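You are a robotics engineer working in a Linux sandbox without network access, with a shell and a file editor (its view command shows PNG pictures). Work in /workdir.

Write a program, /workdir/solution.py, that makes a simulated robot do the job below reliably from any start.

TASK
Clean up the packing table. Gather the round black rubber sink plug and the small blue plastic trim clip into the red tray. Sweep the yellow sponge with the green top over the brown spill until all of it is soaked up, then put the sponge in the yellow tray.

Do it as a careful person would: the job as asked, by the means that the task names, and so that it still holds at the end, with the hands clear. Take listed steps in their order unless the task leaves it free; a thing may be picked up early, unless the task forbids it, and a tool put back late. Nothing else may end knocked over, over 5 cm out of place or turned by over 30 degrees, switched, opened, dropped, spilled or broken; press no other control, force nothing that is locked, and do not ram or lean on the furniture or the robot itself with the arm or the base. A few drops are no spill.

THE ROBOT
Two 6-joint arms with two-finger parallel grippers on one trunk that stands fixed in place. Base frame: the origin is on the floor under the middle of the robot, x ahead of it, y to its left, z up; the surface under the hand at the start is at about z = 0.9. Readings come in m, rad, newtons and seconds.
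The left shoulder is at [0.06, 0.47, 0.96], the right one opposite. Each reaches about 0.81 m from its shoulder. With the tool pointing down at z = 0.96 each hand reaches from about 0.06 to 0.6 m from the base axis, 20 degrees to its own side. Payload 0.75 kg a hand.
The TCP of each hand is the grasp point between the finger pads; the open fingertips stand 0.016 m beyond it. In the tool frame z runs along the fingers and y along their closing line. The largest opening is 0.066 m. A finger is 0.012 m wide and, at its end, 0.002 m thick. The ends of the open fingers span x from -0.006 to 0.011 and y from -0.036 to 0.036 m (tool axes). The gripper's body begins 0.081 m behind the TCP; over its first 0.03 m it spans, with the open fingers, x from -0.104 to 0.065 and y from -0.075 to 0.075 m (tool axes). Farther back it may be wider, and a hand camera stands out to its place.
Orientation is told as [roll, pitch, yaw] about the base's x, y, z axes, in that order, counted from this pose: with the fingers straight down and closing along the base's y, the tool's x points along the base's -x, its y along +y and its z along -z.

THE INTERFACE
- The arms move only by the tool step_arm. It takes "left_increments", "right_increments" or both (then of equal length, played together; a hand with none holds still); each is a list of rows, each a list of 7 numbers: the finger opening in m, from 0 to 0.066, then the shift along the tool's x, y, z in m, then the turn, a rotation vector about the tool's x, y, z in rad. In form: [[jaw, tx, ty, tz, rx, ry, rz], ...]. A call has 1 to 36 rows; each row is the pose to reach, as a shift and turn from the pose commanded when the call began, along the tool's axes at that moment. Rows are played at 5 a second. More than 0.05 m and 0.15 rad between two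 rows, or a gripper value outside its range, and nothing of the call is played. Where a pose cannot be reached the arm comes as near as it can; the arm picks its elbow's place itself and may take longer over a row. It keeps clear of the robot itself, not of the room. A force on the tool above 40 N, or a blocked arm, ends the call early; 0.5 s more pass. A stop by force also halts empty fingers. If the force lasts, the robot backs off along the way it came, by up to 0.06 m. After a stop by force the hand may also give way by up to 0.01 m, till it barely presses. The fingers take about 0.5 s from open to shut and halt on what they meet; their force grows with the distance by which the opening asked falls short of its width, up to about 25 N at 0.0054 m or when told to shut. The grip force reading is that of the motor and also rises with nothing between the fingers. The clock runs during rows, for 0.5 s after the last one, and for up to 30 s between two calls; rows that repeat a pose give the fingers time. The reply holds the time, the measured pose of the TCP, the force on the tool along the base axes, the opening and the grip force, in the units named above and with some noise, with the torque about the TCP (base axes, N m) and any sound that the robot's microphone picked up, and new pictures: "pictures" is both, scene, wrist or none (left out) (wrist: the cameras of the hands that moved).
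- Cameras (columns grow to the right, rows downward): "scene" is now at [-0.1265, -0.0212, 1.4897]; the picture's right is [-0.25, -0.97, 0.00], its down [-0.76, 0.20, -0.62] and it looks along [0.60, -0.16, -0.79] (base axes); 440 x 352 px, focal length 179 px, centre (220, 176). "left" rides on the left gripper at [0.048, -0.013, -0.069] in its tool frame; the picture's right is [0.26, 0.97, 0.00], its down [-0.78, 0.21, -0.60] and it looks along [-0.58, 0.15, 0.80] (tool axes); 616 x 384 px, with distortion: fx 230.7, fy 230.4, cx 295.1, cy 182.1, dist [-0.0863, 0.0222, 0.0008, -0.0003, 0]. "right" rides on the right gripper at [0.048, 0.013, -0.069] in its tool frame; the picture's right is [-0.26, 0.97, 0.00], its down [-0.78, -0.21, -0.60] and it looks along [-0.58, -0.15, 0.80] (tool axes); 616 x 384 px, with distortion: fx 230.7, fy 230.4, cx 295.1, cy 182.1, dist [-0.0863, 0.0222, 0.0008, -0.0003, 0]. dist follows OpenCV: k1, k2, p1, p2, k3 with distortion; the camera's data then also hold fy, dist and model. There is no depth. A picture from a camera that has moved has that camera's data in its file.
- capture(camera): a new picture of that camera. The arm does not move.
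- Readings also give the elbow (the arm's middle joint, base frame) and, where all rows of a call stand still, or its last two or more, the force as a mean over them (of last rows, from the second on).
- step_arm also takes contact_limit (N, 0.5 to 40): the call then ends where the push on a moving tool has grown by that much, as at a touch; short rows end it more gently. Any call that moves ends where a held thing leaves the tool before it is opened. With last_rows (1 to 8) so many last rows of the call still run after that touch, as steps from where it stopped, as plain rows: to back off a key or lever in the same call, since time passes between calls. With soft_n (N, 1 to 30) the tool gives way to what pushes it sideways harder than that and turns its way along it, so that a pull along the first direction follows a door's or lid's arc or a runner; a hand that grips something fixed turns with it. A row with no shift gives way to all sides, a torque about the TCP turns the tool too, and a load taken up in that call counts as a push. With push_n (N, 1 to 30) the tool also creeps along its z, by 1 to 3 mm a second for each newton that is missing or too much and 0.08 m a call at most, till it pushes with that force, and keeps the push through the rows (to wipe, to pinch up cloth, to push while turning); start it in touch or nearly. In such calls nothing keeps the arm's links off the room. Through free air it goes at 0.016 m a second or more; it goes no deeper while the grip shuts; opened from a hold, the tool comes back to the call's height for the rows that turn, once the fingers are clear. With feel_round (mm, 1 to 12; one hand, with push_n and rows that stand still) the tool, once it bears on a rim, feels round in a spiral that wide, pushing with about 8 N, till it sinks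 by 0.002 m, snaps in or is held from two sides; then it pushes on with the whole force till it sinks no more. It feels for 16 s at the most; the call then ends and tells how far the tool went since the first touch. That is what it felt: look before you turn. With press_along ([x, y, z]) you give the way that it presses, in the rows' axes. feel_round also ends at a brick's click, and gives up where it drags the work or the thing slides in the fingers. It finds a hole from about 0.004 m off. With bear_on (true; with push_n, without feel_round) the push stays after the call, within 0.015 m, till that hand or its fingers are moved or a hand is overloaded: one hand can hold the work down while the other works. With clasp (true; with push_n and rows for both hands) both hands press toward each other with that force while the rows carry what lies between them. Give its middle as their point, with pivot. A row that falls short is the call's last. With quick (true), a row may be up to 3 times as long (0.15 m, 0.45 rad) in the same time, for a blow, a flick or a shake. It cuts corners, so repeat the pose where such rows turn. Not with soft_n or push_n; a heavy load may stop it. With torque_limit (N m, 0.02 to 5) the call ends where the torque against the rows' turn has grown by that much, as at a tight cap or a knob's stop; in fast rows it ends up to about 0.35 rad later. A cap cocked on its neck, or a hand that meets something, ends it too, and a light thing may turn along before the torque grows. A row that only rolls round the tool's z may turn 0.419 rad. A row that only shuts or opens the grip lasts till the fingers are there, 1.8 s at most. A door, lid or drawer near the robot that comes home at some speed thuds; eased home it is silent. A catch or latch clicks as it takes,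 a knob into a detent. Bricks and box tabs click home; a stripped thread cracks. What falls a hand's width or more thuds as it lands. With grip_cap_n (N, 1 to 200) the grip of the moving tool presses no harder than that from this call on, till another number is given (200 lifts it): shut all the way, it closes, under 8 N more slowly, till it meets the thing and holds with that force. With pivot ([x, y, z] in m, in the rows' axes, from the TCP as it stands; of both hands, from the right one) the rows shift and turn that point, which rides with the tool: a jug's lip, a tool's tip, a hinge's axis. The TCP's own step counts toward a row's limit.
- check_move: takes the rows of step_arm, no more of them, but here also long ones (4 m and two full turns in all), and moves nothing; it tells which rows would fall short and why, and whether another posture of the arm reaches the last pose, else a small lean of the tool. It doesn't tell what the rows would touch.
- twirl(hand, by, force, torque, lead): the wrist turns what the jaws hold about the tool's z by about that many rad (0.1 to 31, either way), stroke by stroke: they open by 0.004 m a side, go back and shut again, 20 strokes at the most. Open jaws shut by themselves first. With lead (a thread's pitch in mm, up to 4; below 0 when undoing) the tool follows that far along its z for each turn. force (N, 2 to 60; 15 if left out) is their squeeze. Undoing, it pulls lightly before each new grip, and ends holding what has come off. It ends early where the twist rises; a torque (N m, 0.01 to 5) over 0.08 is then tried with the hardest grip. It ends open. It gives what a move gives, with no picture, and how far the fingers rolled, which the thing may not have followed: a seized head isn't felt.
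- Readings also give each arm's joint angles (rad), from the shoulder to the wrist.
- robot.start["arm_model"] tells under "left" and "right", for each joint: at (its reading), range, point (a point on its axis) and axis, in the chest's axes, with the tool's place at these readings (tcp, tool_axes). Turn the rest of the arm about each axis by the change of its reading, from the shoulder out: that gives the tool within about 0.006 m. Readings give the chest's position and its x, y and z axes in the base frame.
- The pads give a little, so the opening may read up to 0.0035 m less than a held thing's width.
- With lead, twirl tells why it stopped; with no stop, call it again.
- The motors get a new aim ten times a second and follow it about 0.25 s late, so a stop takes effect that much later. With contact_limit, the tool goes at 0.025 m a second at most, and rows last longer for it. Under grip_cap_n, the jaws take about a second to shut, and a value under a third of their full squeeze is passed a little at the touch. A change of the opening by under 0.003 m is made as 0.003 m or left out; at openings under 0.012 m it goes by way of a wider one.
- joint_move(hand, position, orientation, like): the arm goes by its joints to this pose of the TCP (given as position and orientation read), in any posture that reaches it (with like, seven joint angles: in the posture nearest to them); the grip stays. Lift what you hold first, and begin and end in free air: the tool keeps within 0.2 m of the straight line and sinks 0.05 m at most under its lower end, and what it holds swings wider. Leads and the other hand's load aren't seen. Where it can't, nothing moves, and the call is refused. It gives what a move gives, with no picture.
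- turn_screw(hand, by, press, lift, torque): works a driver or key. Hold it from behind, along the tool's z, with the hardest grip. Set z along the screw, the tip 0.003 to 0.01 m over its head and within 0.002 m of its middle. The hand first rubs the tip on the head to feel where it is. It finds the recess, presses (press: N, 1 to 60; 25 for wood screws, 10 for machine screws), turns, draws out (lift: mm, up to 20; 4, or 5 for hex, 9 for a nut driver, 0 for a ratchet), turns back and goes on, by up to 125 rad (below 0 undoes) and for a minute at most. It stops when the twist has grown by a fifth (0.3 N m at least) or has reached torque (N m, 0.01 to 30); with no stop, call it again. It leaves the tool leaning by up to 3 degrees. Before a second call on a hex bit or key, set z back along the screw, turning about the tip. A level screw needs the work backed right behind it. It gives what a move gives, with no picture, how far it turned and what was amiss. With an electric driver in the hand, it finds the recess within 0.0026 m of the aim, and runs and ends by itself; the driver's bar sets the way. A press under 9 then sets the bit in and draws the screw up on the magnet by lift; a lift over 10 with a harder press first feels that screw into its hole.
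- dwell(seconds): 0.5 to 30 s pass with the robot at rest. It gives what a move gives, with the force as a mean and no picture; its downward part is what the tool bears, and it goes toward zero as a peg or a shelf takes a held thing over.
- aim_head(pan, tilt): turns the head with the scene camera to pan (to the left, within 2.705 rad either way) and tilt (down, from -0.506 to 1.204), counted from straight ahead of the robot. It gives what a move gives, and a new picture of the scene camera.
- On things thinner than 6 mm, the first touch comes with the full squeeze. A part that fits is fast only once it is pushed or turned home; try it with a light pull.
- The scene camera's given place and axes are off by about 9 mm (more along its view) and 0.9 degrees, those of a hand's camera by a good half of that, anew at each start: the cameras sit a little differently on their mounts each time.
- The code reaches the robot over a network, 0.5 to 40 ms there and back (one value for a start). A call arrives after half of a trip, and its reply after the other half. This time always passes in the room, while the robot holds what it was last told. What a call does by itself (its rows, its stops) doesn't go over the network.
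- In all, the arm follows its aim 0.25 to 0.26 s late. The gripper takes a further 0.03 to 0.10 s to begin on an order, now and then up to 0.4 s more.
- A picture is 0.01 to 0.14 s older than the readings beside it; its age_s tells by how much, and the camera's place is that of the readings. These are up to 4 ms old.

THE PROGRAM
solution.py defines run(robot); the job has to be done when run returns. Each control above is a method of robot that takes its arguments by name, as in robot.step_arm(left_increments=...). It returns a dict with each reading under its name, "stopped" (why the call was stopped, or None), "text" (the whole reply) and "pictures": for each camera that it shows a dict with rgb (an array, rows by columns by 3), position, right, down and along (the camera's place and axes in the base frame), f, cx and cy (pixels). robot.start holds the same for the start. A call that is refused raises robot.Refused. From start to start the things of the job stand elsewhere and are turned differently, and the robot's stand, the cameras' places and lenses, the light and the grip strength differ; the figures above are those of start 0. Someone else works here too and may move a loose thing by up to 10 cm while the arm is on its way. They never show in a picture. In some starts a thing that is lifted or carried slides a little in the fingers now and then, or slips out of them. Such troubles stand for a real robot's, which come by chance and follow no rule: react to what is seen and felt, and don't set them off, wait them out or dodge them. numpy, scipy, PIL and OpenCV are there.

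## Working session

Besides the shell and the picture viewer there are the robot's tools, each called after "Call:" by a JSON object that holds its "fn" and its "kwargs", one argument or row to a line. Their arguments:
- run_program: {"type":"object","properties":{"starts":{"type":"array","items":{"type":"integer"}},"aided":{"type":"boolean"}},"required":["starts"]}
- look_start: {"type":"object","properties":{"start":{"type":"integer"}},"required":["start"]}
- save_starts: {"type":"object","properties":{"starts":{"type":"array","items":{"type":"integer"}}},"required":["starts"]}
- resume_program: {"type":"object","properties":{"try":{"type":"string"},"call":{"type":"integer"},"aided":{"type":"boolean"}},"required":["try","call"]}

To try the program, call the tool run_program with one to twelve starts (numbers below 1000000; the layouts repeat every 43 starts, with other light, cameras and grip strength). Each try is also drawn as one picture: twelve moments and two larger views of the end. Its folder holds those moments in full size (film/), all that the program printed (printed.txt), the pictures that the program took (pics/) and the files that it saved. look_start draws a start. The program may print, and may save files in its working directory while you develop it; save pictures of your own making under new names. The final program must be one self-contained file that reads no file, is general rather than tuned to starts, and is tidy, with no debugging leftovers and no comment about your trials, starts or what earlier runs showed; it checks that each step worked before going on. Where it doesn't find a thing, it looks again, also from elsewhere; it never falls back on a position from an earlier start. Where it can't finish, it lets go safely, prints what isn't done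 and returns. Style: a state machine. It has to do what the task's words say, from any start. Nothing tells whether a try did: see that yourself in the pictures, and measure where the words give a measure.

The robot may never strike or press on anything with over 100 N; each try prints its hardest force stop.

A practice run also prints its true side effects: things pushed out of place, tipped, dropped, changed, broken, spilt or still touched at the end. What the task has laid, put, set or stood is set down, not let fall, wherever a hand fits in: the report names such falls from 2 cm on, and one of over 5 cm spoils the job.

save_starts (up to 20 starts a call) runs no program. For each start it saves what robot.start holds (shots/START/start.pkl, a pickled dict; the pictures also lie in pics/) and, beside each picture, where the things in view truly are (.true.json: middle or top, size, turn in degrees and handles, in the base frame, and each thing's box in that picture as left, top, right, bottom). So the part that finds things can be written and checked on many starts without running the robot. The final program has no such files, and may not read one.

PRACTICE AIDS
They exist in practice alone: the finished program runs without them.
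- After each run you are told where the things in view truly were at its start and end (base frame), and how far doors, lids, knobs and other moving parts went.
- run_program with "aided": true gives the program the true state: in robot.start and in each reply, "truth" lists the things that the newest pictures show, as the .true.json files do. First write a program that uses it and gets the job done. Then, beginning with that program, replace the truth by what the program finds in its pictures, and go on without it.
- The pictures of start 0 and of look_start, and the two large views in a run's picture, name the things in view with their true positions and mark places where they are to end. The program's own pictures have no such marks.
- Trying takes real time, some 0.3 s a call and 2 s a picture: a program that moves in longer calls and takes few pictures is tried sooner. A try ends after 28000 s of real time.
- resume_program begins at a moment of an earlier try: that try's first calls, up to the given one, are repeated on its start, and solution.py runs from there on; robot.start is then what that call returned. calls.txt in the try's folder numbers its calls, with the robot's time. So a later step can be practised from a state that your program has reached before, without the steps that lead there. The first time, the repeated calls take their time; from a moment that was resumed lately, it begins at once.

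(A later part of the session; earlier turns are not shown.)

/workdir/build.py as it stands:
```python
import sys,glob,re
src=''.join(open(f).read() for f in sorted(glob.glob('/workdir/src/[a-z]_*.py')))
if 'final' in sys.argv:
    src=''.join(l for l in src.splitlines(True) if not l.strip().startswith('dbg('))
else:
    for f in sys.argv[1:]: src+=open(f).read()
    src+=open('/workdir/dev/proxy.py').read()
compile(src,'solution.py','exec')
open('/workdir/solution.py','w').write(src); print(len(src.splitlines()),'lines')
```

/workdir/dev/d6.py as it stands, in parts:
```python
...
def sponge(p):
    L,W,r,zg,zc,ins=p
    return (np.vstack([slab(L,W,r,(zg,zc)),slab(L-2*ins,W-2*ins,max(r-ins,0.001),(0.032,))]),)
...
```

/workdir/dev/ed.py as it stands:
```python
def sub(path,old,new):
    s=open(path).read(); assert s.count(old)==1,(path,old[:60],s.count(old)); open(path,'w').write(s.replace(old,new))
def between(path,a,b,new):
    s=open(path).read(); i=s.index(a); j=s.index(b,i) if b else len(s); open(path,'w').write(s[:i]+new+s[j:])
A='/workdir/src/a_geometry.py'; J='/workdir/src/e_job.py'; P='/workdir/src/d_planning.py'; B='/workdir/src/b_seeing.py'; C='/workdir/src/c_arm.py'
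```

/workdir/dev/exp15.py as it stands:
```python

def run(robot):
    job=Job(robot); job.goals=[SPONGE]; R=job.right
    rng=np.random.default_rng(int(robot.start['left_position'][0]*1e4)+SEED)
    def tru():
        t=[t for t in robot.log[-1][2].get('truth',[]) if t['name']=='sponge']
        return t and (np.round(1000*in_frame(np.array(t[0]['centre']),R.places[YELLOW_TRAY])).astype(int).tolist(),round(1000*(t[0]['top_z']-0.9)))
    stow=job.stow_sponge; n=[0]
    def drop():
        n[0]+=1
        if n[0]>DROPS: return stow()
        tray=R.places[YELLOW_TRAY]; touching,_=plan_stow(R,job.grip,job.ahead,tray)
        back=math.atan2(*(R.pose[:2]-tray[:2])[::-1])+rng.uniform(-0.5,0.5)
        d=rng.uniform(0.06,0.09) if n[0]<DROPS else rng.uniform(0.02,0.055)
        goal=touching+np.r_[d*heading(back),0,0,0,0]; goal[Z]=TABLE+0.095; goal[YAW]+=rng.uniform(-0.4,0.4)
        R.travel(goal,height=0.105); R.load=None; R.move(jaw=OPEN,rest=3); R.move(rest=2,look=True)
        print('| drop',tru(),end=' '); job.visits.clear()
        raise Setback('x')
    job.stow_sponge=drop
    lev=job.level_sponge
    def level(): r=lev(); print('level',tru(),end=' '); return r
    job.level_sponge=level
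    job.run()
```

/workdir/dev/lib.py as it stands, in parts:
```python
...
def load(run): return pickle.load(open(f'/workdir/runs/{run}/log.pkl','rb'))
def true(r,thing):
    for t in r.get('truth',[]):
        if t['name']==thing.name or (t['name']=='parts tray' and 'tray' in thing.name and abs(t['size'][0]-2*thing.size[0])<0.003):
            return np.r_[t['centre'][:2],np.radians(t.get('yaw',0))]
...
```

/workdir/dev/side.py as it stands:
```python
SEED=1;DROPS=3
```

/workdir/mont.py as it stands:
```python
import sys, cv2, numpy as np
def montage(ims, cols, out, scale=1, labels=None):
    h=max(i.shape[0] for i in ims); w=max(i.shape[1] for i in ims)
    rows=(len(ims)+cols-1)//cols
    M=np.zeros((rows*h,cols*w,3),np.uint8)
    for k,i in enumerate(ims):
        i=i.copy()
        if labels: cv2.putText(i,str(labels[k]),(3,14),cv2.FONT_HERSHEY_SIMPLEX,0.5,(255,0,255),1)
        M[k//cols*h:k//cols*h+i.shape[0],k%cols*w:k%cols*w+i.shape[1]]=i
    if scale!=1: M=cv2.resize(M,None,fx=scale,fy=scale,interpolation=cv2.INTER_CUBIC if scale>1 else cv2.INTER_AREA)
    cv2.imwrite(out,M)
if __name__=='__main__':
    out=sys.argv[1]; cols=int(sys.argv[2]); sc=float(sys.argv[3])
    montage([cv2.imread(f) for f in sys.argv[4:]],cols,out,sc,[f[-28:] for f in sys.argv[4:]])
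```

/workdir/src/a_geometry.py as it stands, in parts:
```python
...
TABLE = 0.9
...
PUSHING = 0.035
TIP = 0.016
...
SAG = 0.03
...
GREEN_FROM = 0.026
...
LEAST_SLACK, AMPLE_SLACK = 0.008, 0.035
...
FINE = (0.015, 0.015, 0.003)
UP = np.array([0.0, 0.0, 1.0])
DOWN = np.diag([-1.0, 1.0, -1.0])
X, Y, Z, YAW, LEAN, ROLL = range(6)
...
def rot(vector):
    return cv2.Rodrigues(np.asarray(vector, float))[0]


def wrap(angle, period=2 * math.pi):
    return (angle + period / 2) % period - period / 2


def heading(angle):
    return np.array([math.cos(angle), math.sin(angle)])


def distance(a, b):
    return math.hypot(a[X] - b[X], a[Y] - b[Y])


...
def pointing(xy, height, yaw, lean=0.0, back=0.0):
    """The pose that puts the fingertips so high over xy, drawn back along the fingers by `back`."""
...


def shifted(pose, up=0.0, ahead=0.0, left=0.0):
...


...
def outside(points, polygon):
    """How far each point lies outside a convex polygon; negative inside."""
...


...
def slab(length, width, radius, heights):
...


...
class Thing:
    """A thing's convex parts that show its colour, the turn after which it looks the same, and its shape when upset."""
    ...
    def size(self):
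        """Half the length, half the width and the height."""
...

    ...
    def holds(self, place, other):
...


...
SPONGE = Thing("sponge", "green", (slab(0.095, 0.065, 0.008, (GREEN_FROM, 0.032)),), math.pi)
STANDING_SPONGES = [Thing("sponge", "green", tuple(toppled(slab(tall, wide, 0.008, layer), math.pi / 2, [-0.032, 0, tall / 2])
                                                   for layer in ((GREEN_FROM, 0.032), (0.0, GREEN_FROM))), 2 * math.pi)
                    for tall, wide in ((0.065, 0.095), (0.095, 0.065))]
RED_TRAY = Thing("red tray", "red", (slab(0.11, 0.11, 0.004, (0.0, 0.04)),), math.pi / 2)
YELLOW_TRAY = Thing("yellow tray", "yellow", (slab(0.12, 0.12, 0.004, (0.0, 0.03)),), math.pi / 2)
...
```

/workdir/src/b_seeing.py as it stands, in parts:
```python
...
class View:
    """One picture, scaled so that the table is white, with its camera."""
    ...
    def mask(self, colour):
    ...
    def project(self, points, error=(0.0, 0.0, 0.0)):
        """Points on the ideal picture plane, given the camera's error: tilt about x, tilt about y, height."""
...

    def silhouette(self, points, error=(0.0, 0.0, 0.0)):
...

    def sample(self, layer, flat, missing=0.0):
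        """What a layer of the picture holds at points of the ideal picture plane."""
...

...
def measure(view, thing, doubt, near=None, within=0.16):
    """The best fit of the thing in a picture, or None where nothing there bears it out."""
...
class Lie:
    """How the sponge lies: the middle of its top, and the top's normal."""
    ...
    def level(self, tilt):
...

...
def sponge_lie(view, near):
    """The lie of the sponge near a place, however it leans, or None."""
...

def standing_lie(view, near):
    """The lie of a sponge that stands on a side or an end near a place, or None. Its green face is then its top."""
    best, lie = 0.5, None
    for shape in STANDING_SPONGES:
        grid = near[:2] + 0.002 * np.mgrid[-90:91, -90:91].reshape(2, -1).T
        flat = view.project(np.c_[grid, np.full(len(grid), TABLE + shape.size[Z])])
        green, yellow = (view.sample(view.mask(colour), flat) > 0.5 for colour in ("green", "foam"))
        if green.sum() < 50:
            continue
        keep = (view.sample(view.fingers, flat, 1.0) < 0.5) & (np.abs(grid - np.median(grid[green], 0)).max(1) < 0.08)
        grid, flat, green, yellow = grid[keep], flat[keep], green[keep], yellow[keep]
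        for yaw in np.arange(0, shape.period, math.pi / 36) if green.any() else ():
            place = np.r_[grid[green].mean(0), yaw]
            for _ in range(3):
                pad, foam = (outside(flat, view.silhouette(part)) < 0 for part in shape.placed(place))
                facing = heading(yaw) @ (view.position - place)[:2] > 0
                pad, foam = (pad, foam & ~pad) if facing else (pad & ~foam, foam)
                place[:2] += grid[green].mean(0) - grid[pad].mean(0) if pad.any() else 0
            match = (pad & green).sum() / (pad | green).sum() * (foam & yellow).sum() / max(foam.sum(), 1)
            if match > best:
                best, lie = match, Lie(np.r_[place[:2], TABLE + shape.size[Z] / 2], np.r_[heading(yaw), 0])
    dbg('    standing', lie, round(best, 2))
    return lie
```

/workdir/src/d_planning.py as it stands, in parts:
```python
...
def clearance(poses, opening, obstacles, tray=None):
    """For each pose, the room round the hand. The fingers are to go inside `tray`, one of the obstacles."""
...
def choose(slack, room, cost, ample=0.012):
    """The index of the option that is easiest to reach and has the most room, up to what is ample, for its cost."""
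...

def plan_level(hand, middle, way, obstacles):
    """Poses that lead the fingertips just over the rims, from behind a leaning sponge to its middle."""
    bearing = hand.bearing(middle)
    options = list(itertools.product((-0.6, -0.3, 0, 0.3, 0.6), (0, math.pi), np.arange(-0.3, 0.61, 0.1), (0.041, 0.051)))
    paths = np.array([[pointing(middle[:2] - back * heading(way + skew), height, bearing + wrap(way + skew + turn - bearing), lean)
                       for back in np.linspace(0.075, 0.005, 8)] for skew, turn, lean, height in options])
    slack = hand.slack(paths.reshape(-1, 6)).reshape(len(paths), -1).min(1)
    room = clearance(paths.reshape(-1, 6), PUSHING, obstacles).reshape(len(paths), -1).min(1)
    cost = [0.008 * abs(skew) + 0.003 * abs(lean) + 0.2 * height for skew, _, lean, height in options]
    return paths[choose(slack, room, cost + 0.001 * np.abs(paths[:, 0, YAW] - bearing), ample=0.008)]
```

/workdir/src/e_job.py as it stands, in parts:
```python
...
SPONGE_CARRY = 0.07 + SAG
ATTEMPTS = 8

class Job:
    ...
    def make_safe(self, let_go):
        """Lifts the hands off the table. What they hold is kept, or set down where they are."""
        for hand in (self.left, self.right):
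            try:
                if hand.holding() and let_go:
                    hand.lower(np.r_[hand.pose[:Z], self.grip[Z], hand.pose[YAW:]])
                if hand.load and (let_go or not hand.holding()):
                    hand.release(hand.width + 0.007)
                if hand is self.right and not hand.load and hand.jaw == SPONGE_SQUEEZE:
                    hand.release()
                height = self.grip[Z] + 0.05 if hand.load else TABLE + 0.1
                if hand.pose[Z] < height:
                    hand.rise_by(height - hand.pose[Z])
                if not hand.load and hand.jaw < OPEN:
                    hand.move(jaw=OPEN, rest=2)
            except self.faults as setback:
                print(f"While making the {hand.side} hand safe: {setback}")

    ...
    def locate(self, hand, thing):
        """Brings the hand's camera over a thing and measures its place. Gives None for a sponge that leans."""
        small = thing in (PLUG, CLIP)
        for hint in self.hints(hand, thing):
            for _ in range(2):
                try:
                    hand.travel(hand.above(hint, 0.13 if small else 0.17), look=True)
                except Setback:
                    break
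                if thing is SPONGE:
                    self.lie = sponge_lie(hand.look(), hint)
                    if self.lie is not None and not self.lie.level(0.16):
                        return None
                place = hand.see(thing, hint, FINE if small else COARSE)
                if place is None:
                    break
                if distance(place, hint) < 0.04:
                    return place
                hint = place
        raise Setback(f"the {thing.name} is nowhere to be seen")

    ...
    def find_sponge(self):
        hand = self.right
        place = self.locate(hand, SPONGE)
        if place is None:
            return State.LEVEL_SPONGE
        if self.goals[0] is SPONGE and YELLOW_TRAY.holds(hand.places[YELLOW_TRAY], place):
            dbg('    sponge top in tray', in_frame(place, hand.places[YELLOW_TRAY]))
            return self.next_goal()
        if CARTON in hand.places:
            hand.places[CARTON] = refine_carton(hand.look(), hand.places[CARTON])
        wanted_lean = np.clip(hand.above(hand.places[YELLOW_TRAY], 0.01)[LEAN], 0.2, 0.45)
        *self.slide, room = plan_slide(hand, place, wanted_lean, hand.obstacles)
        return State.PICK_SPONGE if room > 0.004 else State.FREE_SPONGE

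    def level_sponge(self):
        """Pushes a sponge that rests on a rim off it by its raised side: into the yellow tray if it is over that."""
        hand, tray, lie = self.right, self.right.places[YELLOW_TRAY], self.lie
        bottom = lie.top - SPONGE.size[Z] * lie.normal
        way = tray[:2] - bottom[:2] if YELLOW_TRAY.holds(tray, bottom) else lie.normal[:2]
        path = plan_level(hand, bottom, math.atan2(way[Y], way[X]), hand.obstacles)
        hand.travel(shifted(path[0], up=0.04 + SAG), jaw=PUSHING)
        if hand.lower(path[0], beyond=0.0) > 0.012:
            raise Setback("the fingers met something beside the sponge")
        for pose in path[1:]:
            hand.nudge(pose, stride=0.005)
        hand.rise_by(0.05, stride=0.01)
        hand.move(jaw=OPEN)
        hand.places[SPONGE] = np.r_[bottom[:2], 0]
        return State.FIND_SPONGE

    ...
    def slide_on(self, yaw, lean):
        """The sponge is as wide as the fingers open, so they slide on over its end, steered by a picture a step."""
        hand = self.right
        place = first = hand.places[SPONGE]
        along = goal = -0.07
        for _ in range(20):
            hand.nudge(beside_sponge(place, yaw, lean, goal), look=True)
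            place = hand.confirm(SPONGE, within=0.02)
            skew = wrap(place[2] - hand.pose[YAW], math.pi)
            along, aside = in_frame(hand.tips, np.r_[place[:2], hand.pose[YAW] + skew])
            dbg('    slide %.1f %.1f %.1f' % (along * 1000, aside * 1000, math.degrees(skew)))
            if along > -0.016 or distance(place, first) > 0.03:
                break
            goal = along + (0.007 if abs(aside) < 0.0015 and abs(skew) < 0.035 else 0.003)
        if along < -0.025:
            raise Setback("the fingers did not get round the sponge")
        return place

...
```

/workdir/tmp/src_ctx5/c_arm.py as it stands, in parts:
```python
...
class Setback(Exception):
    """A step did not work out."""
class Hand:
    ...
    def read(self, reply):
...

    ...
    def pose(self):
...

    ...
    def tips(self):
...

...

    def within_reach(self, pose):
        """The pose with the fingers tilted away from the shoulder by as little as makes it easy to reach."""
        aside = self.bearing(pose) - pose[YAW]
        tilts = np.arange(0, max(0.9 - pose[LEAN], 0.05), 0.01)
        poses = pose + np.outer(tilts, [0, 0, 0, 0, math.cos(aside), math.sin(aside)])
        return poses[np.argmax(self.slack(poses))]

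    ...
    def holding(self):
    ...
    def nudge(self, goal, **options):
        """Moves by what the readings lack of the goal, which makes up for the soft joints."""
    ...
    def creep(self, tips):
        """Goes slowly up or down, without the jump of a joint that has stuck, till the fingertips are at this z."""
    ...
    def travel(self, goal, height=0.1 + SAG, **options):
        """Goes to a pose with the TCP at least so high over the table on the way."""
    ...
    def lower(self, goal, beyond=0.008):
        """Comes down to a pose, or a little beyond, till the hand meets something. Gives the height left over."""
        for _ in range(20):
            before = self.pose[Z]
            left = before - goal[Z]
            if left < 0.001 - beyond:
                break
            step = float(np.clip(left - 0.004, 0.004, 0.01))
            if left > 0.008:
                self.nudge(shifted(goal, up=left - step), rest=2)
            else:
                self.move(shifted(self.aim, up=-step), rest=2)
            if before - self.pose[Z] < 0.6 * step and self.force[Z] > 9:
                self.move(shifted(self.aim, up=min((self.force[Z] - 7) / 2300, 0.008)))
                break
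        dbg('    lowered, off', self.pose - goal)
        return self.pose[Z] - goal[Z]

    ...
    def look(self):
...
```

```bash
cd /workdir && python3 - <<'EOF'
exec(open('/workdir/dev/ed.py').read())
between(J,'    def level_sponge(self):','        if hand.lower(path[0]','''    def level_sponge(self):
        """Lays the sponge flat with a light push: over if it stands, and off the rim if it rests on one."""
        hand, tray, lie = self.right, self.right.places[YELLOW_TRAY], self.lie
        bottom = lie.top - SPONGE.size[Z] * lie.normal
        if lie.normal[Z] == 0:
            way, height = -lie.normal[:2], 0.05
        elif lie.normal[Z] < math.cos(0.16):
            way, height = lie.normal[:2], 0.041
        else:
            way, height = tray[:2] - bottom[:2], 0.041
        path = plan_level(hand, bottom, math.atan2(way[Y], way[X]), height, hand.obstacles)
        hand.travel(shifted(path[0], up=0.04 + SAG), height=0.12 + SAG, jaw=PUSHING)
''')
between(P,'def plan_level',None,'''def plan_level(hand, bottom, way, height, obstacles):
    """Poses that lead the fingertips, at least so high, from behind an upset sponge to the middle of its bottom."""
    bearing = hand.bearing(bottom)
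    options = list(itertools.product((-0.6, -0.3, 0, 0.3, 0.6), (0, math.pi), np.arange(-0.3, 0.61, 0.1), (0, 0.01)))
    paths = np.array([[pointing(bottom[:2] - back * heading(way + skew), height + extra,
                                bearing + wrap(way + skew + turn - bearing), lean)
                       for back in np.linspace(0.075, 0.005, 8)] for skew, turn, lean, extra in options])
    slack = hand.slack(paths.reshape(-1, 6)).reshape(len(paths), -1).min(1)
    room = clearance(paths.reshape(-1, 6), PUSHING, obstacles).reshape(len(paths), -1).min(1)
    cost = [0.008 * abs(skew) + 0.003 * abs(lean) + 0.2 * extra for skew, _, lean, extra in options]
    return paths[choose(slack, room, cost + 0.001 * np.abs(paths[:, 0, YAW] - bearing), ample=0.008)]
''')
sub(J,'''                    self.lie = sponge_lie(hand.look(), hint)
''','''                    self.lie = sponge_lie(hand.look(), hint) or standing_lie(hand.look(), hint)
''')
sub(J,'Gives None for a sponge that leans."""','Gives None for an upset sponge."""')
sub(J,'''                if hand.load and (let_go or not hand.holding()):
''','''                if hand.load and (let_go or not hand.holding()):
                    hand.places[hand.load] = hand.tips * [1, 1, 0]
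''')
sub(C,'''    def within_reach(self, pose):
        """The pose with the fingers tilted away from the shoulder by as little as makes it easy to reach."""''','''    def within_reach(self, pose, enough=AMPLE_SLACK):
        """The pose with the fingers tilted away from the shoulder by as little as leaves the arm enough slack."""''')
sub(C,'return poses[np.argmax(self.slack(poses))]','return poses[np.argmax(np.minimum(self.slack(poses), enough))]')
sub(C,'''        for _ in range(20):
            before = self.pose[Z]''','''        enough = self.slack(goal[None])[0]
        for _ in range(20):
            before = self.pose[Z]''')
sub(C,'self.nudge(shifted(goal, up=left - step), rest=2)','self.nudge(self.within_reach(shifted(goal, up=left - step), enough), rest=2)')
EOF
python3 build.py dev/side.py dev/exp15.py
```

```text
1396 lines
```

Call:
{"fn": "run_program", "kwargs": {
  "starts": [48,49,51,53,45,57],
  "aided": true
}}

```text
start 48: the program ran to its end; ended at 527 s after 352 calls; force stops 0; side effects: none; picture: runs/039_start48/film.png
truly, at the start (base frame, m): trim clip middle [0.381, 0.169, 0.909], turned -91.0 degrees; parts tray middle [0.427, 0.074, 0.92], turned -103.0 degrees; sink plug middle [0.463, 0.301, 0.91], turned -143.0 degrees; sponge middle [0.302, -0.181, 0.916]; parts tray middle [0.505, -0.204, 0.915], turned -43.0 degrees; brake pad box middle [0.38, -0.4, 0.937], turned -86.0 degrees
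truly, at the end (base frame, m): trim clip middle [0.381, 0.169, 0.909], turned -91.0 degrees; parts tray middle [0.427, 0.074, 0.92], turned -103.0 degrees; sink plug middle [0.463, 0.301, 0.91], turned -143.0 degrees; sponge middle [0.479, -0.245, 0.92]; parts tray middle [0.477, -0.241, 0.915], turned -28.0 degrees; fuel filter box middle [0.38, -0.58, 0.97], turned -98.0 degrees; brake pad box middle [0.38, -0.4, 0.937], turned -86.0 degrees; parts tray middle [0.37, -0.8, 0.93], turned -90.0 degrees
truly, parts that move: top packing table drawer slides from 0 (shut) to 336 (open) mm: 0 at the start, 0 to 0 on the way, 0 at the end; scanner clear key slides from 0 (shut) to 4 (open) mm: -0 at the start, -0 to -0 on the way, -0 at the end; second packing table drawer slides from 0 (shut) to 336 (open) mm: 0 at the start, 0 to 0 on the way, 0 at the end
| drop ([83, 40], 69) STOW_SPONGE: x
level ([87, 36], 63) level ([95, 33], 32) | drop ([89, -30], 70) STOW_SPONGE: x
level ([70, -35], 68) level ([77, -42], 64) level ([88, -52], 57) level ([88, -51], 32) | drop ([16, 17], 88) STOW_SPONGE: x
level ([-16, 49], 69) level ([22, 56], 64) level ([1, 67], 87) STOW_SPONGE: the yellow tray is not where it was
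The job is done.

start 49: the program ran to its end; ended at 196 s after 122 calls; force stops 0; side effects: none; picture: runs/039_start49/film.png
truly, at the start (base frame, m): trim clip middle [0.384, 0.262, 0.909], turned 12.0 degrees; parts tray middle [0.349, 0.16, 0.92], turned 175.0 degrees; sink plug middle [0.578, 0.256, 0.91], turned -68.0 degrees; sponge middle [0.388, -0.161, 0.916]; parts tray middle [0.596, -0.08, 0.915], turned -93.0 degrees; brake pad box middle [0.38, -0.35, 0.937], turned -86.0 degrees
truly, at the end (base frame, m): trim clip middle [0.384, 0.262, 0.909], turned 12.0 degrees; parts tray middle [0.349, 0.16, 0.92], turned 175.0 degrees; sink plug middle [0.578, 0.256, 0.91], turned -68.0 degrees; sponge middle [0.608, -0.068, 0.92]; parts tray middle [0.604, -0.072, 0.915], turned -92.0 degrees; fuel filter box middle [0.38, -0.53, 0.97], turned -98.0 degrees; brake pad box middle [0.38, -0.35, 0.937], turned -86.0 degrees; parts tray middle [0.37, -0.75, 0.93], turned -90.0 degrees
truly, parts that move: top packing table drawer slides from 0 (shut) to 336 (open) mm: 0 at the start, 0 to 0 on the way, 0 at the end; second packing table drawer slides from 0 (shut) to 336 (open) mm: 0 at the start, 0 to 0 on the way, 0 at the end
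| drop ([-94, -19], 69) STOW_SPONGE: x
level ([-118, -19], 32) | drop ([-43, -22], 81) STOW_SPONGE: x
level ([-13, -13], 65) level ([8, 13], 36) The job is done.

start 51: the program ran to its end; ended at 216 s after 142 calls; force stops 0; side effects: empty tray was pushed out of place; picture: runs/039_start51/film.png
truly, at the start (base frame, m): trim clip middle [0.497, 0.209, 0.909], turned 7.0 degrees; parts tray middle [0.476, 0.081, 0.92], turned -38.0 degrees; sink plug middle [0.665, 0.185, 0.91], turned 162.0 degrees; sponge middle [0.413, -0.248, 0.916]; parts tray middle [0.596, -0.099, 0.915], turned -81.0 degrees; brake pad box middle [0.43, -0.4, 0.937], turned -86.0 degrees
truly, at the end (base frame, m): trim clip middle [0.497, 0.209, 0.909], turned 7.0 degrees; parts tray middle [0.476, 0.081, 0.92], turned -38.0 degrees; sink plug middle [0.665, 0.185, 0.91], turned 162.0 degrees; sponge middle [0.551, -0.178, 0.92]; parts tray middle [0.557, -0.157, 0.915], turned -85.0 degrees; fuel filter box middle [0.43, -0.58, 0.97], turned -98.0 degrees; brake pad box middle [0.43, -0.4, 0.937], turned -86.0 degrees; parts tray middle [0.42, -0.8, 0.93], turned -90.0 degrees
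truly, parts that move: top packing table drawer slides from 0 (shut) to 336 (open) mm: 0 at the start, 0 to 0 on the way, 0 at the end; second packing table drawer slides from 0 (shut) to 336 (open) mm: 0 at the start, 0 to 0 on the way, 0 at the end; scanner clear key slides from 0 (shut) to 4 (open) mm: -0 at the start, -0 to -0 on the way, -0 at the end
FIND_TRAY: the yellow tray is not where it was
| drop ([-90, -35], 72) STOW_SPONGE: x
level ([-137, -34], 65) level ([-157, -28], 32) | drop ([-83, -13], 78) STOW_SPONGE: x
level ([-47, -18], 36) The job is done.

start 53: the program ran to its end; ended at 327 s after 205 calls; force stops 0; side effects: none; picture: runs/039_start53/film.png
truly, at the start (base frame, m): trim clip middle [0.369, 0.324, 0.909], turned -165.0 degrees; parts tray middle [0.449, 0.218, 0.92], turned 36.0 degrees; sink plug middle [0.631, 0.24, 0.91], turned -68.0 degrees; sponge middle [0.409, -0.198, 0.916]; parts tray middle [0.568, -0.135, 0.915], turned -38.0 degrees; brake pad box middle [0.43, -0.35, 0.937], turned -86.0 degrees
truly, at the end (base frame, m): trim clip middle [0.369, 0.324, 0.909], turned -165.0 degrees; parts tray middle [0.449, 0.218, 0.92], turned 36.0 degrees; sink plug middle [0.631, 0.24, 0.91], turned -68.0 degrees; sponge middle [0.569, -0.127, 0.92]; parts tray middle [0.574, -0.129, 0.915], turned -39.0 degrees; fuel filter box middle [0.43, -0.53, 0.97], turned -98.0 degrees; brake pad box middle [0.43, -0.35, 0.937], turned -86.0 degrees; parts tray middle [0.42, -0.75, 0.93], turned -90.0 degrees
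truly, parts that move: top packing table drawer slides from 0 (shut) to 336 (open) mm: 0 at the start, 0 to 0 on the way, 0 at the end; second packing table drawer slides from 0 (shut) to 336 (open) mm: 0 at the start, 0 to 0 on the way, 0 at the end; scanner clear key slides from 0 (shut) to 4 (open) mm: -0 at the start, -0 to -0 on the way, -0 at the end
| drop ([-71, 112], 65) STOW_SPONGE: x
level ([-68, 82], 64) level ([-86, 88], 90) | drop ([-96, 39], 69) STOW_SPONGE: x
level ([-120, 35], 32) | drop ([-31, 7], 68) STOW_SPONGE: x
level ([1, 5], 36) The job is done.

start 45: the program ran to its end; ended at 266 s after 178 calls; force stops 0; side effects: none; picture: runs/039_start45/film.png
truly, at the start (base frame, m): trim clip middle [0.452, 0.233, 0.909], turned -128.0 degrees; parts tray middle [0.437, 0.016, 0.92], turned 168.0 degrees; sink plug middle [0.47, 0.154, 0.91], turned 16.0 degrees; sponge middle [0.356, -0.293, 0.916]; parts tray middle [0.604, -0.159, 0.915], turned -42.0 degrees; brake pad box middle [0.38, -0.45, 0.937], turned -86.0 degrees
truly, at the end (base frame, m): trim clip middle [0.452, 0.233, 0.909], turned -128.0 degrees; parts tray middle [0.437, 0.016, 0.92], turned 168.0 degrees; sink plug middle [0.47, 0.154, 0.91], turned 16.0 degrees; sponge middle [0.631, -0.142, 0.92]; parts tray middle [0.626, -0.134, 0.915], turned -38.0 degrees; brake pad box middle [0.38, -0.45, 0.937], turned -86.0 degrees; fuel filter box middle [0.38, -0.63, 0.97], turned -98.0 degrees
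truly, parts that move: top packing table drawer slides from 0 (shut) to 336 (open) mm: 0 at the start, 0 to 0 on the way, 0 at the end; second packing table drawer slides from 0 (shut) to 336 (open) mm: 0 at the start, 0 to 0 on the way, 0 at the end; scanner clear key slides from 0 (shut) to 4 (open) mm: -0 at the start, -0 to -0 on the way, -0 at the end
| drop ([-82, -11], 78) STOW_SPONGE: x
level ([-73, -18], 78) level ([-106, -25], 32) | drop ([-94, -4], 65) STOW_SPONGE: x
level ([-107, -9], 32) | drop ([-41, -9], 78) STOW_SPONGE: x
level ([-9, -10], 62) level ([23, -6], 36) The job is done.

start 57: the program ran to its end; ended at 254 s after 165 calls; force stops 0; side effects: wash sponge was dropped, not set down; picture: runs/039_start57/film.png
truly, at the start (base frame, m): trim clip middle [0.48, 0.131, 0.909], turned 108.0 degrees; parts tray middle [0.445, 0.023, 0.92], turned 80.0 degrees; sink plug middle [0.572, 0.09, 0.91], turned -57.0 degrees; sponge middle [0.426, -0.33, 0.916]; parts tray middle [0.646, -0.164, 0.915], turned 27.0 degrees; brake pad box middle [0.43, -0.5, 0.937], turned -86.0 degrees
truly, at the end (base frame, m): parts tray middle [0.445, 0.023, 0.92], turned 80.0 degrees; sink plug middle [0.572, 0.09, 0.91], turned -57.0 degrees; sponge middle [0.61, -0.187, 0.94]; parts tray middle [0.678, -0.156, 0.915], turned 30.0 degrees; brake pad box middle [0.43, -0.5, 0.937], turned -86.0 degrees; fuel filter box middle [0.43, -0.68, 0.97], turned -98.0 degrees
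truly, parts that move: top packing table drawer slides from 0 (shut) to 336 (open) mm: 0 at the start, 0 to 0 on the way, 0 at the end; second packing table drawer slides from 0 (shut) to 336 (open) mm: 0 at the start, 0 to 0 on the way, 0 at the end; scanner clear key slides from 0 (shut) to 4 (open) mm: -0 at the start, -0 to -0 on the way, -0 at the end
| drop ([-88, -11], 74) STOW_SPONGE: x
level ([-58, -27], 72) level ([-87, -22], 32) | drop ([-92, -22], 32) STOW_SPONGE: x
| drop ([-49, -6], 79) STOW_SPONGE: x
LEVEL_SPONGE: it lies out of reach
LEVEL_SPONGE: it lies out of reach
LEVEL_SPONGE: it lies out of reach
LEVEL_SPONGE: it lies out of reach
LEVEL_SPONGE: it lies out of reach
LEVEL_SPONGE: it lies out of reach
LEVEL_SPONGE: it lies out of reach
LEVEL_SPONGE: it lies out of reach
Not done: putting away the sponge
```

```bash
cd /workdir && cat > dev/lev.py <<'EOF'
import sys,re; exec(open('/workdir/dev/lib.py').read())
for run in sys.argv[1:]:
    log=load(run); t=open(f'/workdir/runs/{run}/trace.txt').read().splitlines(); state=None; lie=''; out=[]
    def tr(r):
        s=[x for x in r.get('truth',[]) if x['name']=='sponge']; y=true(r,YELLOW_TRAY)
        return (s and np.round(1000*np.r_[s[0]['centre'][:2],s[0]['top_z']-.9]).astype(int).tolist()), (None if y is None else np.round(1000*y[:2]).astype(int).tolist())
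    for l in t:
        if l.startswith('    lie') or l.startswith('    standing'): lie=l
        if l.startswith('STATE'):
            state=l.split()[1]
            if state=='LEVEL_SPONGE': print(run,lie.strip()[:110]); last=None
        m=re.match(r'  #(\d+) r ',l)
        if m and state=='LEVEL_SPONGE':
            r=log[int(m[1])][2]; p=np.array(r['right_position']); ax=Rotation.from_euler('xyz',r['right_orientation']).as_matrix()@DOWN
            now=tr(r)
            if now!=last: print('   ',m[1],'tips',np.round(1000*(p+ax[:,2]*TIP-[0,0,.9])).astype(int).tolist(),'o',r['right_orientation'][1:],now)
            last=now
EOF
python3 dev/lev.py 039_start57 039_start51 039_start45 | head -90
```

```text
039_start57 standing Lie(top=array([ 0.5664, -0.2095,  0.9475]), normal=array([-0.9962, -0.0872,  0.    ])) 0.57
    36 tips [522, -214, 126] o [-0.331, 0.087] ([578, -210, 74], [646, -164])
    49 tips [565, -209, 48] o [-0.314, 0.093] ([586, -211, 76], [650, -163])
    50 tips [574, -208, 48] o [-0.317, 0.091] ([594, -210, 75], [659, -161])
    51 tips [582, -208, 49] o [-0.321, 0.089] ([601, -211, 75], [665, -160])
    52 tips [595, -208, 49] o [-0.321, 0.089] ([613, -211, 74], [677, -159])
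    53 tips [596, -207, 78] o [-0.365, 0.091] ([612, -210, 72], [677, -159])
039_start57 lie [ 0.6069 -0.2093  0.9506] [-0.3505 -0.2471] tilt 25.4
    56 tips [681, -159, 120] o [-0.857, 0.639] ([612, -210, 72], [677, -159])
    64 tips [679, -158, 41] o [-0.63, 0.621] ([611, -211, 71], [677, -159])
    65 tips [680, -159, 35] o [-0.621, 0.625] ([607, -212, 67], [677, -159])
    66 tips [672, -163, 18] o [-0.589, 0.621] ([601, -213, 62], [677, -159])
    67 tips [663, -169, 32] o [-0.597, 0.626] ([592, -214, 62], [677, -159])
    69 tips [646, -181, 40] o [-0.62, 0.625] ([584, -216, 58], [677, -159])
    70 tips [639, -187, 40] o [-0.609, 0.627] ([584, -220, 32], [677, -159])
039_start57 lie [ 0.6026 -0.1855  0.9522] [-0.4604 -0.3181] tilt 34.0
039_start57 lie [ 0.6027 -0.1856  0.952 ] [-0.4638 -0.3075] tilt 33.8
039_start57 lie [ 0.6025 -0.1856  0.952 ] [-0.448  -0.3175] tilt 33.3
039_start57 lie [ 0.6027 -0.1858  0.9518] [-0.4561 -0.317 ] tilt 33.7
039_start57 lie [ 0.6028 -0.1855  0.9517] [-0.4659 -0.3159] tilt 34.3
039_start57 lie [ 0.6029 -0.1856  0.9517] [-0.4637 -0.3195] tilt 34.3
039_start57 lie [ 0.6027 -0.1857  0.952 ] [-0.4668 -0.3189] tilt 34.4
039_start57 lie [ 0.6028 -0.1856  0.9519] [-0.4633 -0.3212] tilt 34.3
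039_start51 lie [ 0.5084 -0.2037  0.9487] [-0.4163 -0.057 ] tilt 24.8
    51 tips [596, -194, 110] o [-0.452, 0.141] ([511, -201, 72], [588, -155])
    62 tips [590, -196, 33] o [-0.424, 0.152] ([505, -203, 72], [582, -157])
    63 tips [576, -196, 33] o [-0.407, 0.154] ([491, -202, 73], [569, -157])
    64 tips [565, -195, 33] o [-0.406, 0.141] ([482, -200, 73], [560, -156])
    65 tips [555, -196, 33] o [-0.409, 0.148] ([478, -200, 73], [557, -157])
    66 tips [547, -199, 39] o [-0.417, 0.147] ([477, -202, 72], [557, -157])
    67 tips [538, -201, 39] o [-0.417, 0.147] ([473, -204, 70], [557, -157])
    68 tips [527, -201, 39] o [-0.429, 0.141] ([465, -205, 67], [557, -157])
    69 tips [526, -201, 85] o [-0.424, 0.147] ([465, -207, 65], [557, -157])
039_start51 lie [ 0.4626 -0.2064  0.9457] [-0.3744 -0.0228] tilt 22.0
    76 tips [551, -200, 114] o [-0.258, 0.068] ([465, -207, 65], [557, -157])
    89 tips [511, -204, 39] o [-0.121, 0.063] ([456, -204, 63], [557, -157])
    90 tips [499, -204, 41] o [-0.121, 0.063] ([446, -204, 58], [557, -157])
    91 tips [490, -206, 39] o [-0.122, 0.063] ([444, -204, 32], [557, -157])
039_start51 lie [ 0.528  -0.1789  0.9491] [0.5039 0.0373] tilt 30.4
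    121 tips [438, -187, 115] o [-0.033, 0.079] ([515, -179, 78], [557, -157])
    133 tips [467, -184, 40] o [-0.033, 0.082] ([519, -179, 78], [557, -157])
    134 tips [478, -183, 39] o [-0.028, 0.073] ([530, -180, 77], [557, -157])
    135 tips [489, -182, 40] o [-0.031, 0.074] ([541, -179, 78], [557, -157])
    136 tips [497, -182, 39] o [-0.028, 0.073] ([549, -180, 77], [557, -157])
    137 tips [508, -180, 39] o [-0.03, 0.073] ([560, -177, 77], [557, -157])
    138 tips [509, -181, 71] o [-0.066, 0.08] ([551, -178, 36], [557, -157])
039_start45 standing Lie(top=array([ 0.5409, -0.2514,  0.9325]), normal=array([-0.9848, -0.1736,  0.    ])) 0.65
    30 tips [498, -258, 125] o [-0.14, 0.185] ([560, -220, 78], [604, -159])
    45 tips [559, -249, 50] o [-0.138, 0.182] ([563, -220, 78], [605, -158])
    46 tips [568, -247, 50] o [-0.138, 0.18] ([573, -217, 80], [611, -154])
    47 tips [570, -246, 76] o [-0.178, 0.187] ([571, -218, 78], [611, -154])
039_start45 lie [ 0.569  -0.2262  0.9479] [-0.3373 -0.4356] tilt 33.4
    50 tips [625, -153, 112] o [-0.64, 0.958] ([571, -218, 78], [611, -154])
    58 tips [627, -153, 43] o [-0.591, 0.962] ([571, -220, 76], [611, -154])
    59 tips [626, -153, 40] o [-0.593, 0.962] ([569, -221, 74], [611, -154])
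    60 tips [618, -158, 17] o [-0.564, 0.95] ([561, -234, 64], [611, -154])
    61 tips [615, -170, 35] o [-0.572, 0.962] ([558, -237, 64], [611, -154])
    62 tips [608, -178, 42] o [-0.59, 0.955] ([558, -238, 63], [611, -154])
    63 tips [603, -184, 41] o [-0.594, 0.958] ([554, -243, 61], [611, -154])
    64 tips [595, -194, 41] o [-0.588, 0.956] ([553, -246, 32], [611, -154])
039_start45 lie [ 0.5496 -0.2285  0.9471] [-0.2252 -0.2986] tilt 22.0
    95 tips [602, -159, 109] o [-0.538, 0.946] ([546, -223, 65], [612, -154])
    104 tips [595, -166, 17] o [-0.433, 0.944] ([542, -229, 62], [612, -154])
    105 tips [590, -176, 31] o [-0.459, 0.948] ([540, -236, 59], [612, -154])
    106 tips [585, -184, 38] o [-0.463, 0.944] ([539, -236, 59], [612, -154])
    107 tips [578, -191, 38] o [-0.462, 0.944] ([541, -236, 32], [612, -154])
039_start45 lie [ 0.6023 -0.1875  0.9553] [0.3104 0.3553] tilt 28.1
    137 tips [545, -255, 93] o [-0.244, 0.862] ([588, -189, 78], [613, -153])
    150 tips [570, -225, 37] o [-0.269, 0.867] ([596, -183, 76], [613, -153])
    151 tips [576, -219, 37] o [-0.26, 0.866] ([602, -178, 76], [613, -153])
    152 tips [583, -211, 38] o [-0.263, 0.873] ([610, -171, 76], [613, -153])
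    153 tips [588, -204, 37] o [-0.267, 0.86] ([616, -165, 76], [613, -153])
    154 tips [590, -202, 61] o [-0.3, 0.866] ([611, -167, 62], [613, -153])
039_start45 lie [ 0.6235 -0.1638  0.9477] [0.1715 0.2167] tilt 16.0
    157 tips [572, -229, 92] o [-0.443, 0.911] ([611, -167, 62], [613, -153])
    169 tips [590, -205, 37] o [-0.463, 0.927] ([615, -163, 61], [613, -153])
    170 tips [597, -199, 38] o [-0.461, 0.929] ([619, -159, 47], [613, -153])
    171 tips [603, -192, 36] o [-0.463, 0.923] ([625, -153, 46], [615, -151])
    172 tips [609, -183, 38] o [-0.466, 0.921] ([631, -144, 47], [621, -142])
    173 tips [615, -175, 38] o [-0.466, 0.921] ([637, -136, 47], [626, -134])
    174 tips [617, -174, 59] o [-0.478, 0.921] ([631, -142, 36], [626, -134])
```

```bash
cd /workdir && python3 - <<'EOF'
exec(open('/workdir/dev/ed.py').read())
between(A,'STANDING_SPONGES =','RED_TRAY = Thing(','')
between(B,'def standing_lie',None,'''def rough_lie(view, near):
    """The lie of a steeply leaning or standing sponge near a place, by matching its pad and its foam, or None."""
    best, lie = 0.55, None
    for (length, width), tilt in itertools.product(((0.065, 0.095), (0.095, 0.065)), (0.0, 0.45, 0.7, 1.0, math.pi / 2)):
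        height = length / 2 * math.sin(tilt) + SPONGE.size[Z] * math.cos(tilt)
        grid = np.c_[near[:2] + 0.002 * np.mgrid[-90:91, -90:91].reshape(2, -1).T, np.full(181 ** 2, TABLE + height)]
        green = view.sample(view.mask("green"), view.project(grid)) > 0.5
        if green.sum() < 50:
            continue
        grid = grid[np.abs(grid - np.median(grid[green], 0)).max(1) < 0.08]
        grid = grid[view.sample(view.fingers, view.project(grid), missing=1.0) < 0.5]
        flat = view.project(grid)
        green, yellow = (view.sample(view.mask(colour), flat) > 0.5 for colour in ("green", "foam"))
        layers = [slab(length, width, 0.008, np.array(z) - SPONGE.size[Z]) for z in ((GREEN_FROM, SPONGE.size[Z]), (0, GREEN_FROM))]
        for yaw in np.arange(0, 2 * math.pi, math.pi / 36) if green.any() else ():
            turn, top = rot(UP * yaw) @ rot([0, tilt, 0]), grid[green].mean(0)
            for _ in range(3):
                pad, foam = (outside(flat, view.silhouette(layer @ turn.T + top)) < 0 for layer in layers)
                pad, foam = (pad, foam & ~pad) if turn[:, Z] @ (view.position - top) > 0 else (pad & ~foam, foam)
                top = top + grid[green].mean(0) - grid[pad].mean(0) if pad.any() else top
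            match = ((pad & green).sum() + (foam & yellow).sum() / 2) / ((pad | green).sum() + foam.sum() / 2)
            if match > best:
                best, lie = match, Lie(top, turn[:, Z])
    dbg('    rough', lie, round(best, 2))
    return lie
''')
sub(J,'''                if thing is SPONGE:
                    self.lie = sponge_lie(hand.look(), hint) or standing_lie(hand.look(), hint)
                    if self.lie is not None and not self.lie.level(0.16):
                        return None
''','''                if thing is SPONGE:
                    self.lie = sponge_lie(hand.look(), hint) or rough_lie(hand.look(), hint)
                    if self.lie is not None and distance(self.lie.top, hint) > 0.03:
                        hint = self.lie.top * [1, 1, 0]
                        continue
                    if self.lie is not None and not self.lie.level(0.16):
                        return None
''')
sub(J,'''            for _ in range(2):
                try:
                    hand.travel(hand.above''','''            for _ in range(3):
                try:
                    hand.travel(hand.above''')
sub(J,'if lie.normal[Z] == 0:','if lie.normal[Z] < 0.1:')
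sub(J,'''        if hand.lower(path[0], beyond=0.0) > 0.012:
            raise Setback("the fingers met something beside the sponge")
''','''        if hand.lower(shifted(path[0], up=-0.003), beyond=0.0) > 0.012:
            raise Setback("the fingers met something beside the sponge")
        hand.creep(hand.tips[Z] + 0.003)
''')
sub(P,'itertools.product((-0.6, -0.3, 0, 0.3, 0.6), (0, math.pi), np.arange(-0.3, 0.61, 0.1), (0, 0.01))','itertools.product(np.linspace(-0.9, 0.9, 7), (0, math.pi), np.arange(-0.3, 0.91, 0.1), (0, 0.01))')
sub(P,'cost = [0.008 * abs(skew) + 0.003 * abs(lean) + 0.2 * extra','cost = [0.015 * skew ** 2 + 0.003 * abs(lean) + 0.2 * extra')
sub(J,'''        if self.goals[0] is SPONGE and YELLOW_TRAY.holds(''','''        tray = measure(hand.look(), YELLOW_TRAY, FINE, hand.places[YELLOW_TRAY])
        if tray is not None and distance(tray.place, hand.places[YELLOW_TRAY]) > 0.012:
            hand.places[YELLOW_TRAY] = tray.place
        if self.goals[0] is SPONGE and YELLOW_TRAY.holds(''')
sub(A,'ATTEMPTS','ATTEMPTS') if 'ATTEMPTS' in open(A).read() else sub(J,'ATTEMPTS = 8','ATTEMPTS = 10')
EOF
cat > tmp/t.py <<'EOF'
exec(open('/workdir/dev/lib.py').read())
import time
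def dbg(*a): print(a[-1],end=" ")
for run,idx in (('038_start48',(32,37,39)),('038_start51',(46,54)),('038_start53',(45,46,50)),('037_start48',(157,163,167,168)),('039_start57',(35,54,55)),('039_start45',(29,49)),('039_start51',(50,75,120))):
    log=load(run)
    for i in idx:
        r=log[i][2]; p=(r.get('pictures') or {}).get('right'); t=[t for t in r.get('truth',[]) if t['name']=='sponge']
        if not p or not t: continue
        v=View(p); v.fingers=cv2.dilate((View(log[0][2]['pictures']['right']).image.max(2)<0.25).astype(np.uint8),np.ones((3,3)))>0; v.fingers&=v.image.max(2)<0.3
        t0=time.time(); lie=rough_lie(v,np.array(t[0]['centre'])+[0.03,0.02,0])
        print(run,i,t[0]['centre'],t[0]['top_z'],lie and ((lie.top-0.016*lie.normal-t[0]['centre'])*1000).round(),lie and (round(math.degrees(math.atan2(lie.normal[1],lie.normal[0]))),round(math.degrees(math.acos(lie.normal[2])))),'%.1fs'%(time.time()-t0))
EOF
python3 tmp/t.py
```

```text
0.9 038_start48 32 [0.404, -0.157, 0.933] 0.965 [-23.   6.   3.] (140, 57) 2.1s
0.79 038_start48 37 [0.404, -0.157, 0.933] 0.965 [-8. -7. 14.] (150, 90) 2.8s
0.86 038_start48 39 [0.404, -0.157, 0.933] 0.965 [ 4.  6. -0.] (145, 90) 2.0s
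0.82 038_start51 46 [0.56, -0.221, 0.933] 0.965 [-0.  2. -0.] (-100, 90) 2.9s
0.89 038_start51 54 [0.56, -0.221, 0.933] 0.965 [  4. -10.  -0.] (-115, 90) 2.1s
0.79 038_start53 45 [0.442, -0.114, 0.933] 0.965 [-2. 16.  3.] (140, 57) 2.2s
0.9 038_start53 46 [0.442, -0.114, 0.933] 0.965 [ 5.  5. -0.] (145, 90) 2.5s
0.84 038_start53 50 [0.442, -0.114, 0.933] 0.965 [ 6.  7. -0.] (145, 90) 2.8s
0.96 037_start48 157 [0.404, -0.236, 0.933] 0.966 [ -5. -10.   2.] (-130, 26) 2.8s
0.86 037_start48 163 [0.355, -0.188, 0.947] 0.995 [ 1. 10.  0.] (135, 90) 2.2s
0.87 037_start48 167 [0.355, -0.188, 0.947] 0.995 [-2.  1.  0.] (115, 90) 2.7s
0.85 037_start48 168 [0.355, -0.188, 0.947] 0.995 [12.  2.  0.] (120, 90) 2.6s
0.94 039_start57 35 [0.578, -0.21, 0.937] 0.974 [ 1.  2. -2.] (-170, 26) 2.5s
0.92 039_start57 55 [0.612, -0.21, 0.936] 0.972 [ 2. -3. -1.] (165, 26) 3.0s
0.95 039_start45 29 [0.56, -0.22, 0.939] 0.978 [  8. -24.   4.] (-130, 40) 3.1s
0.97 039_start45 49 [0.571, -0.218, 0.939] 0.978 [  4. -10.   4.] (-130, 40) 2.9s
0.95 039_start51 50 [0.511, -0.201, 0.936] 0.972 [ 0. -4. -1.] (160, 26) 2.9s
0.96 039_start51 75 [0.465, -0.207, 0.933] 0.965 [ 0. -1.  2.] (155, 26) 2.9s
0.9 039_start51 120 [0.515, -0.179, 0.941] 0.978 [ 4. -1. -6.] (5, 26) 2.8s
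```

```bash
cd /workdir && sed -i 's/(0.0, 0.45, 0.7, 1.0, math.pi \/ 2)/(0.0, 0.45, 0.75, math.pi \/ 2)/' src/b_seeing.py && echo 'SEED=1;DROPS=2' > dev/side.py && python3 build.py dev/side.py dev/exp15.py
```

```text
1402 lines
```

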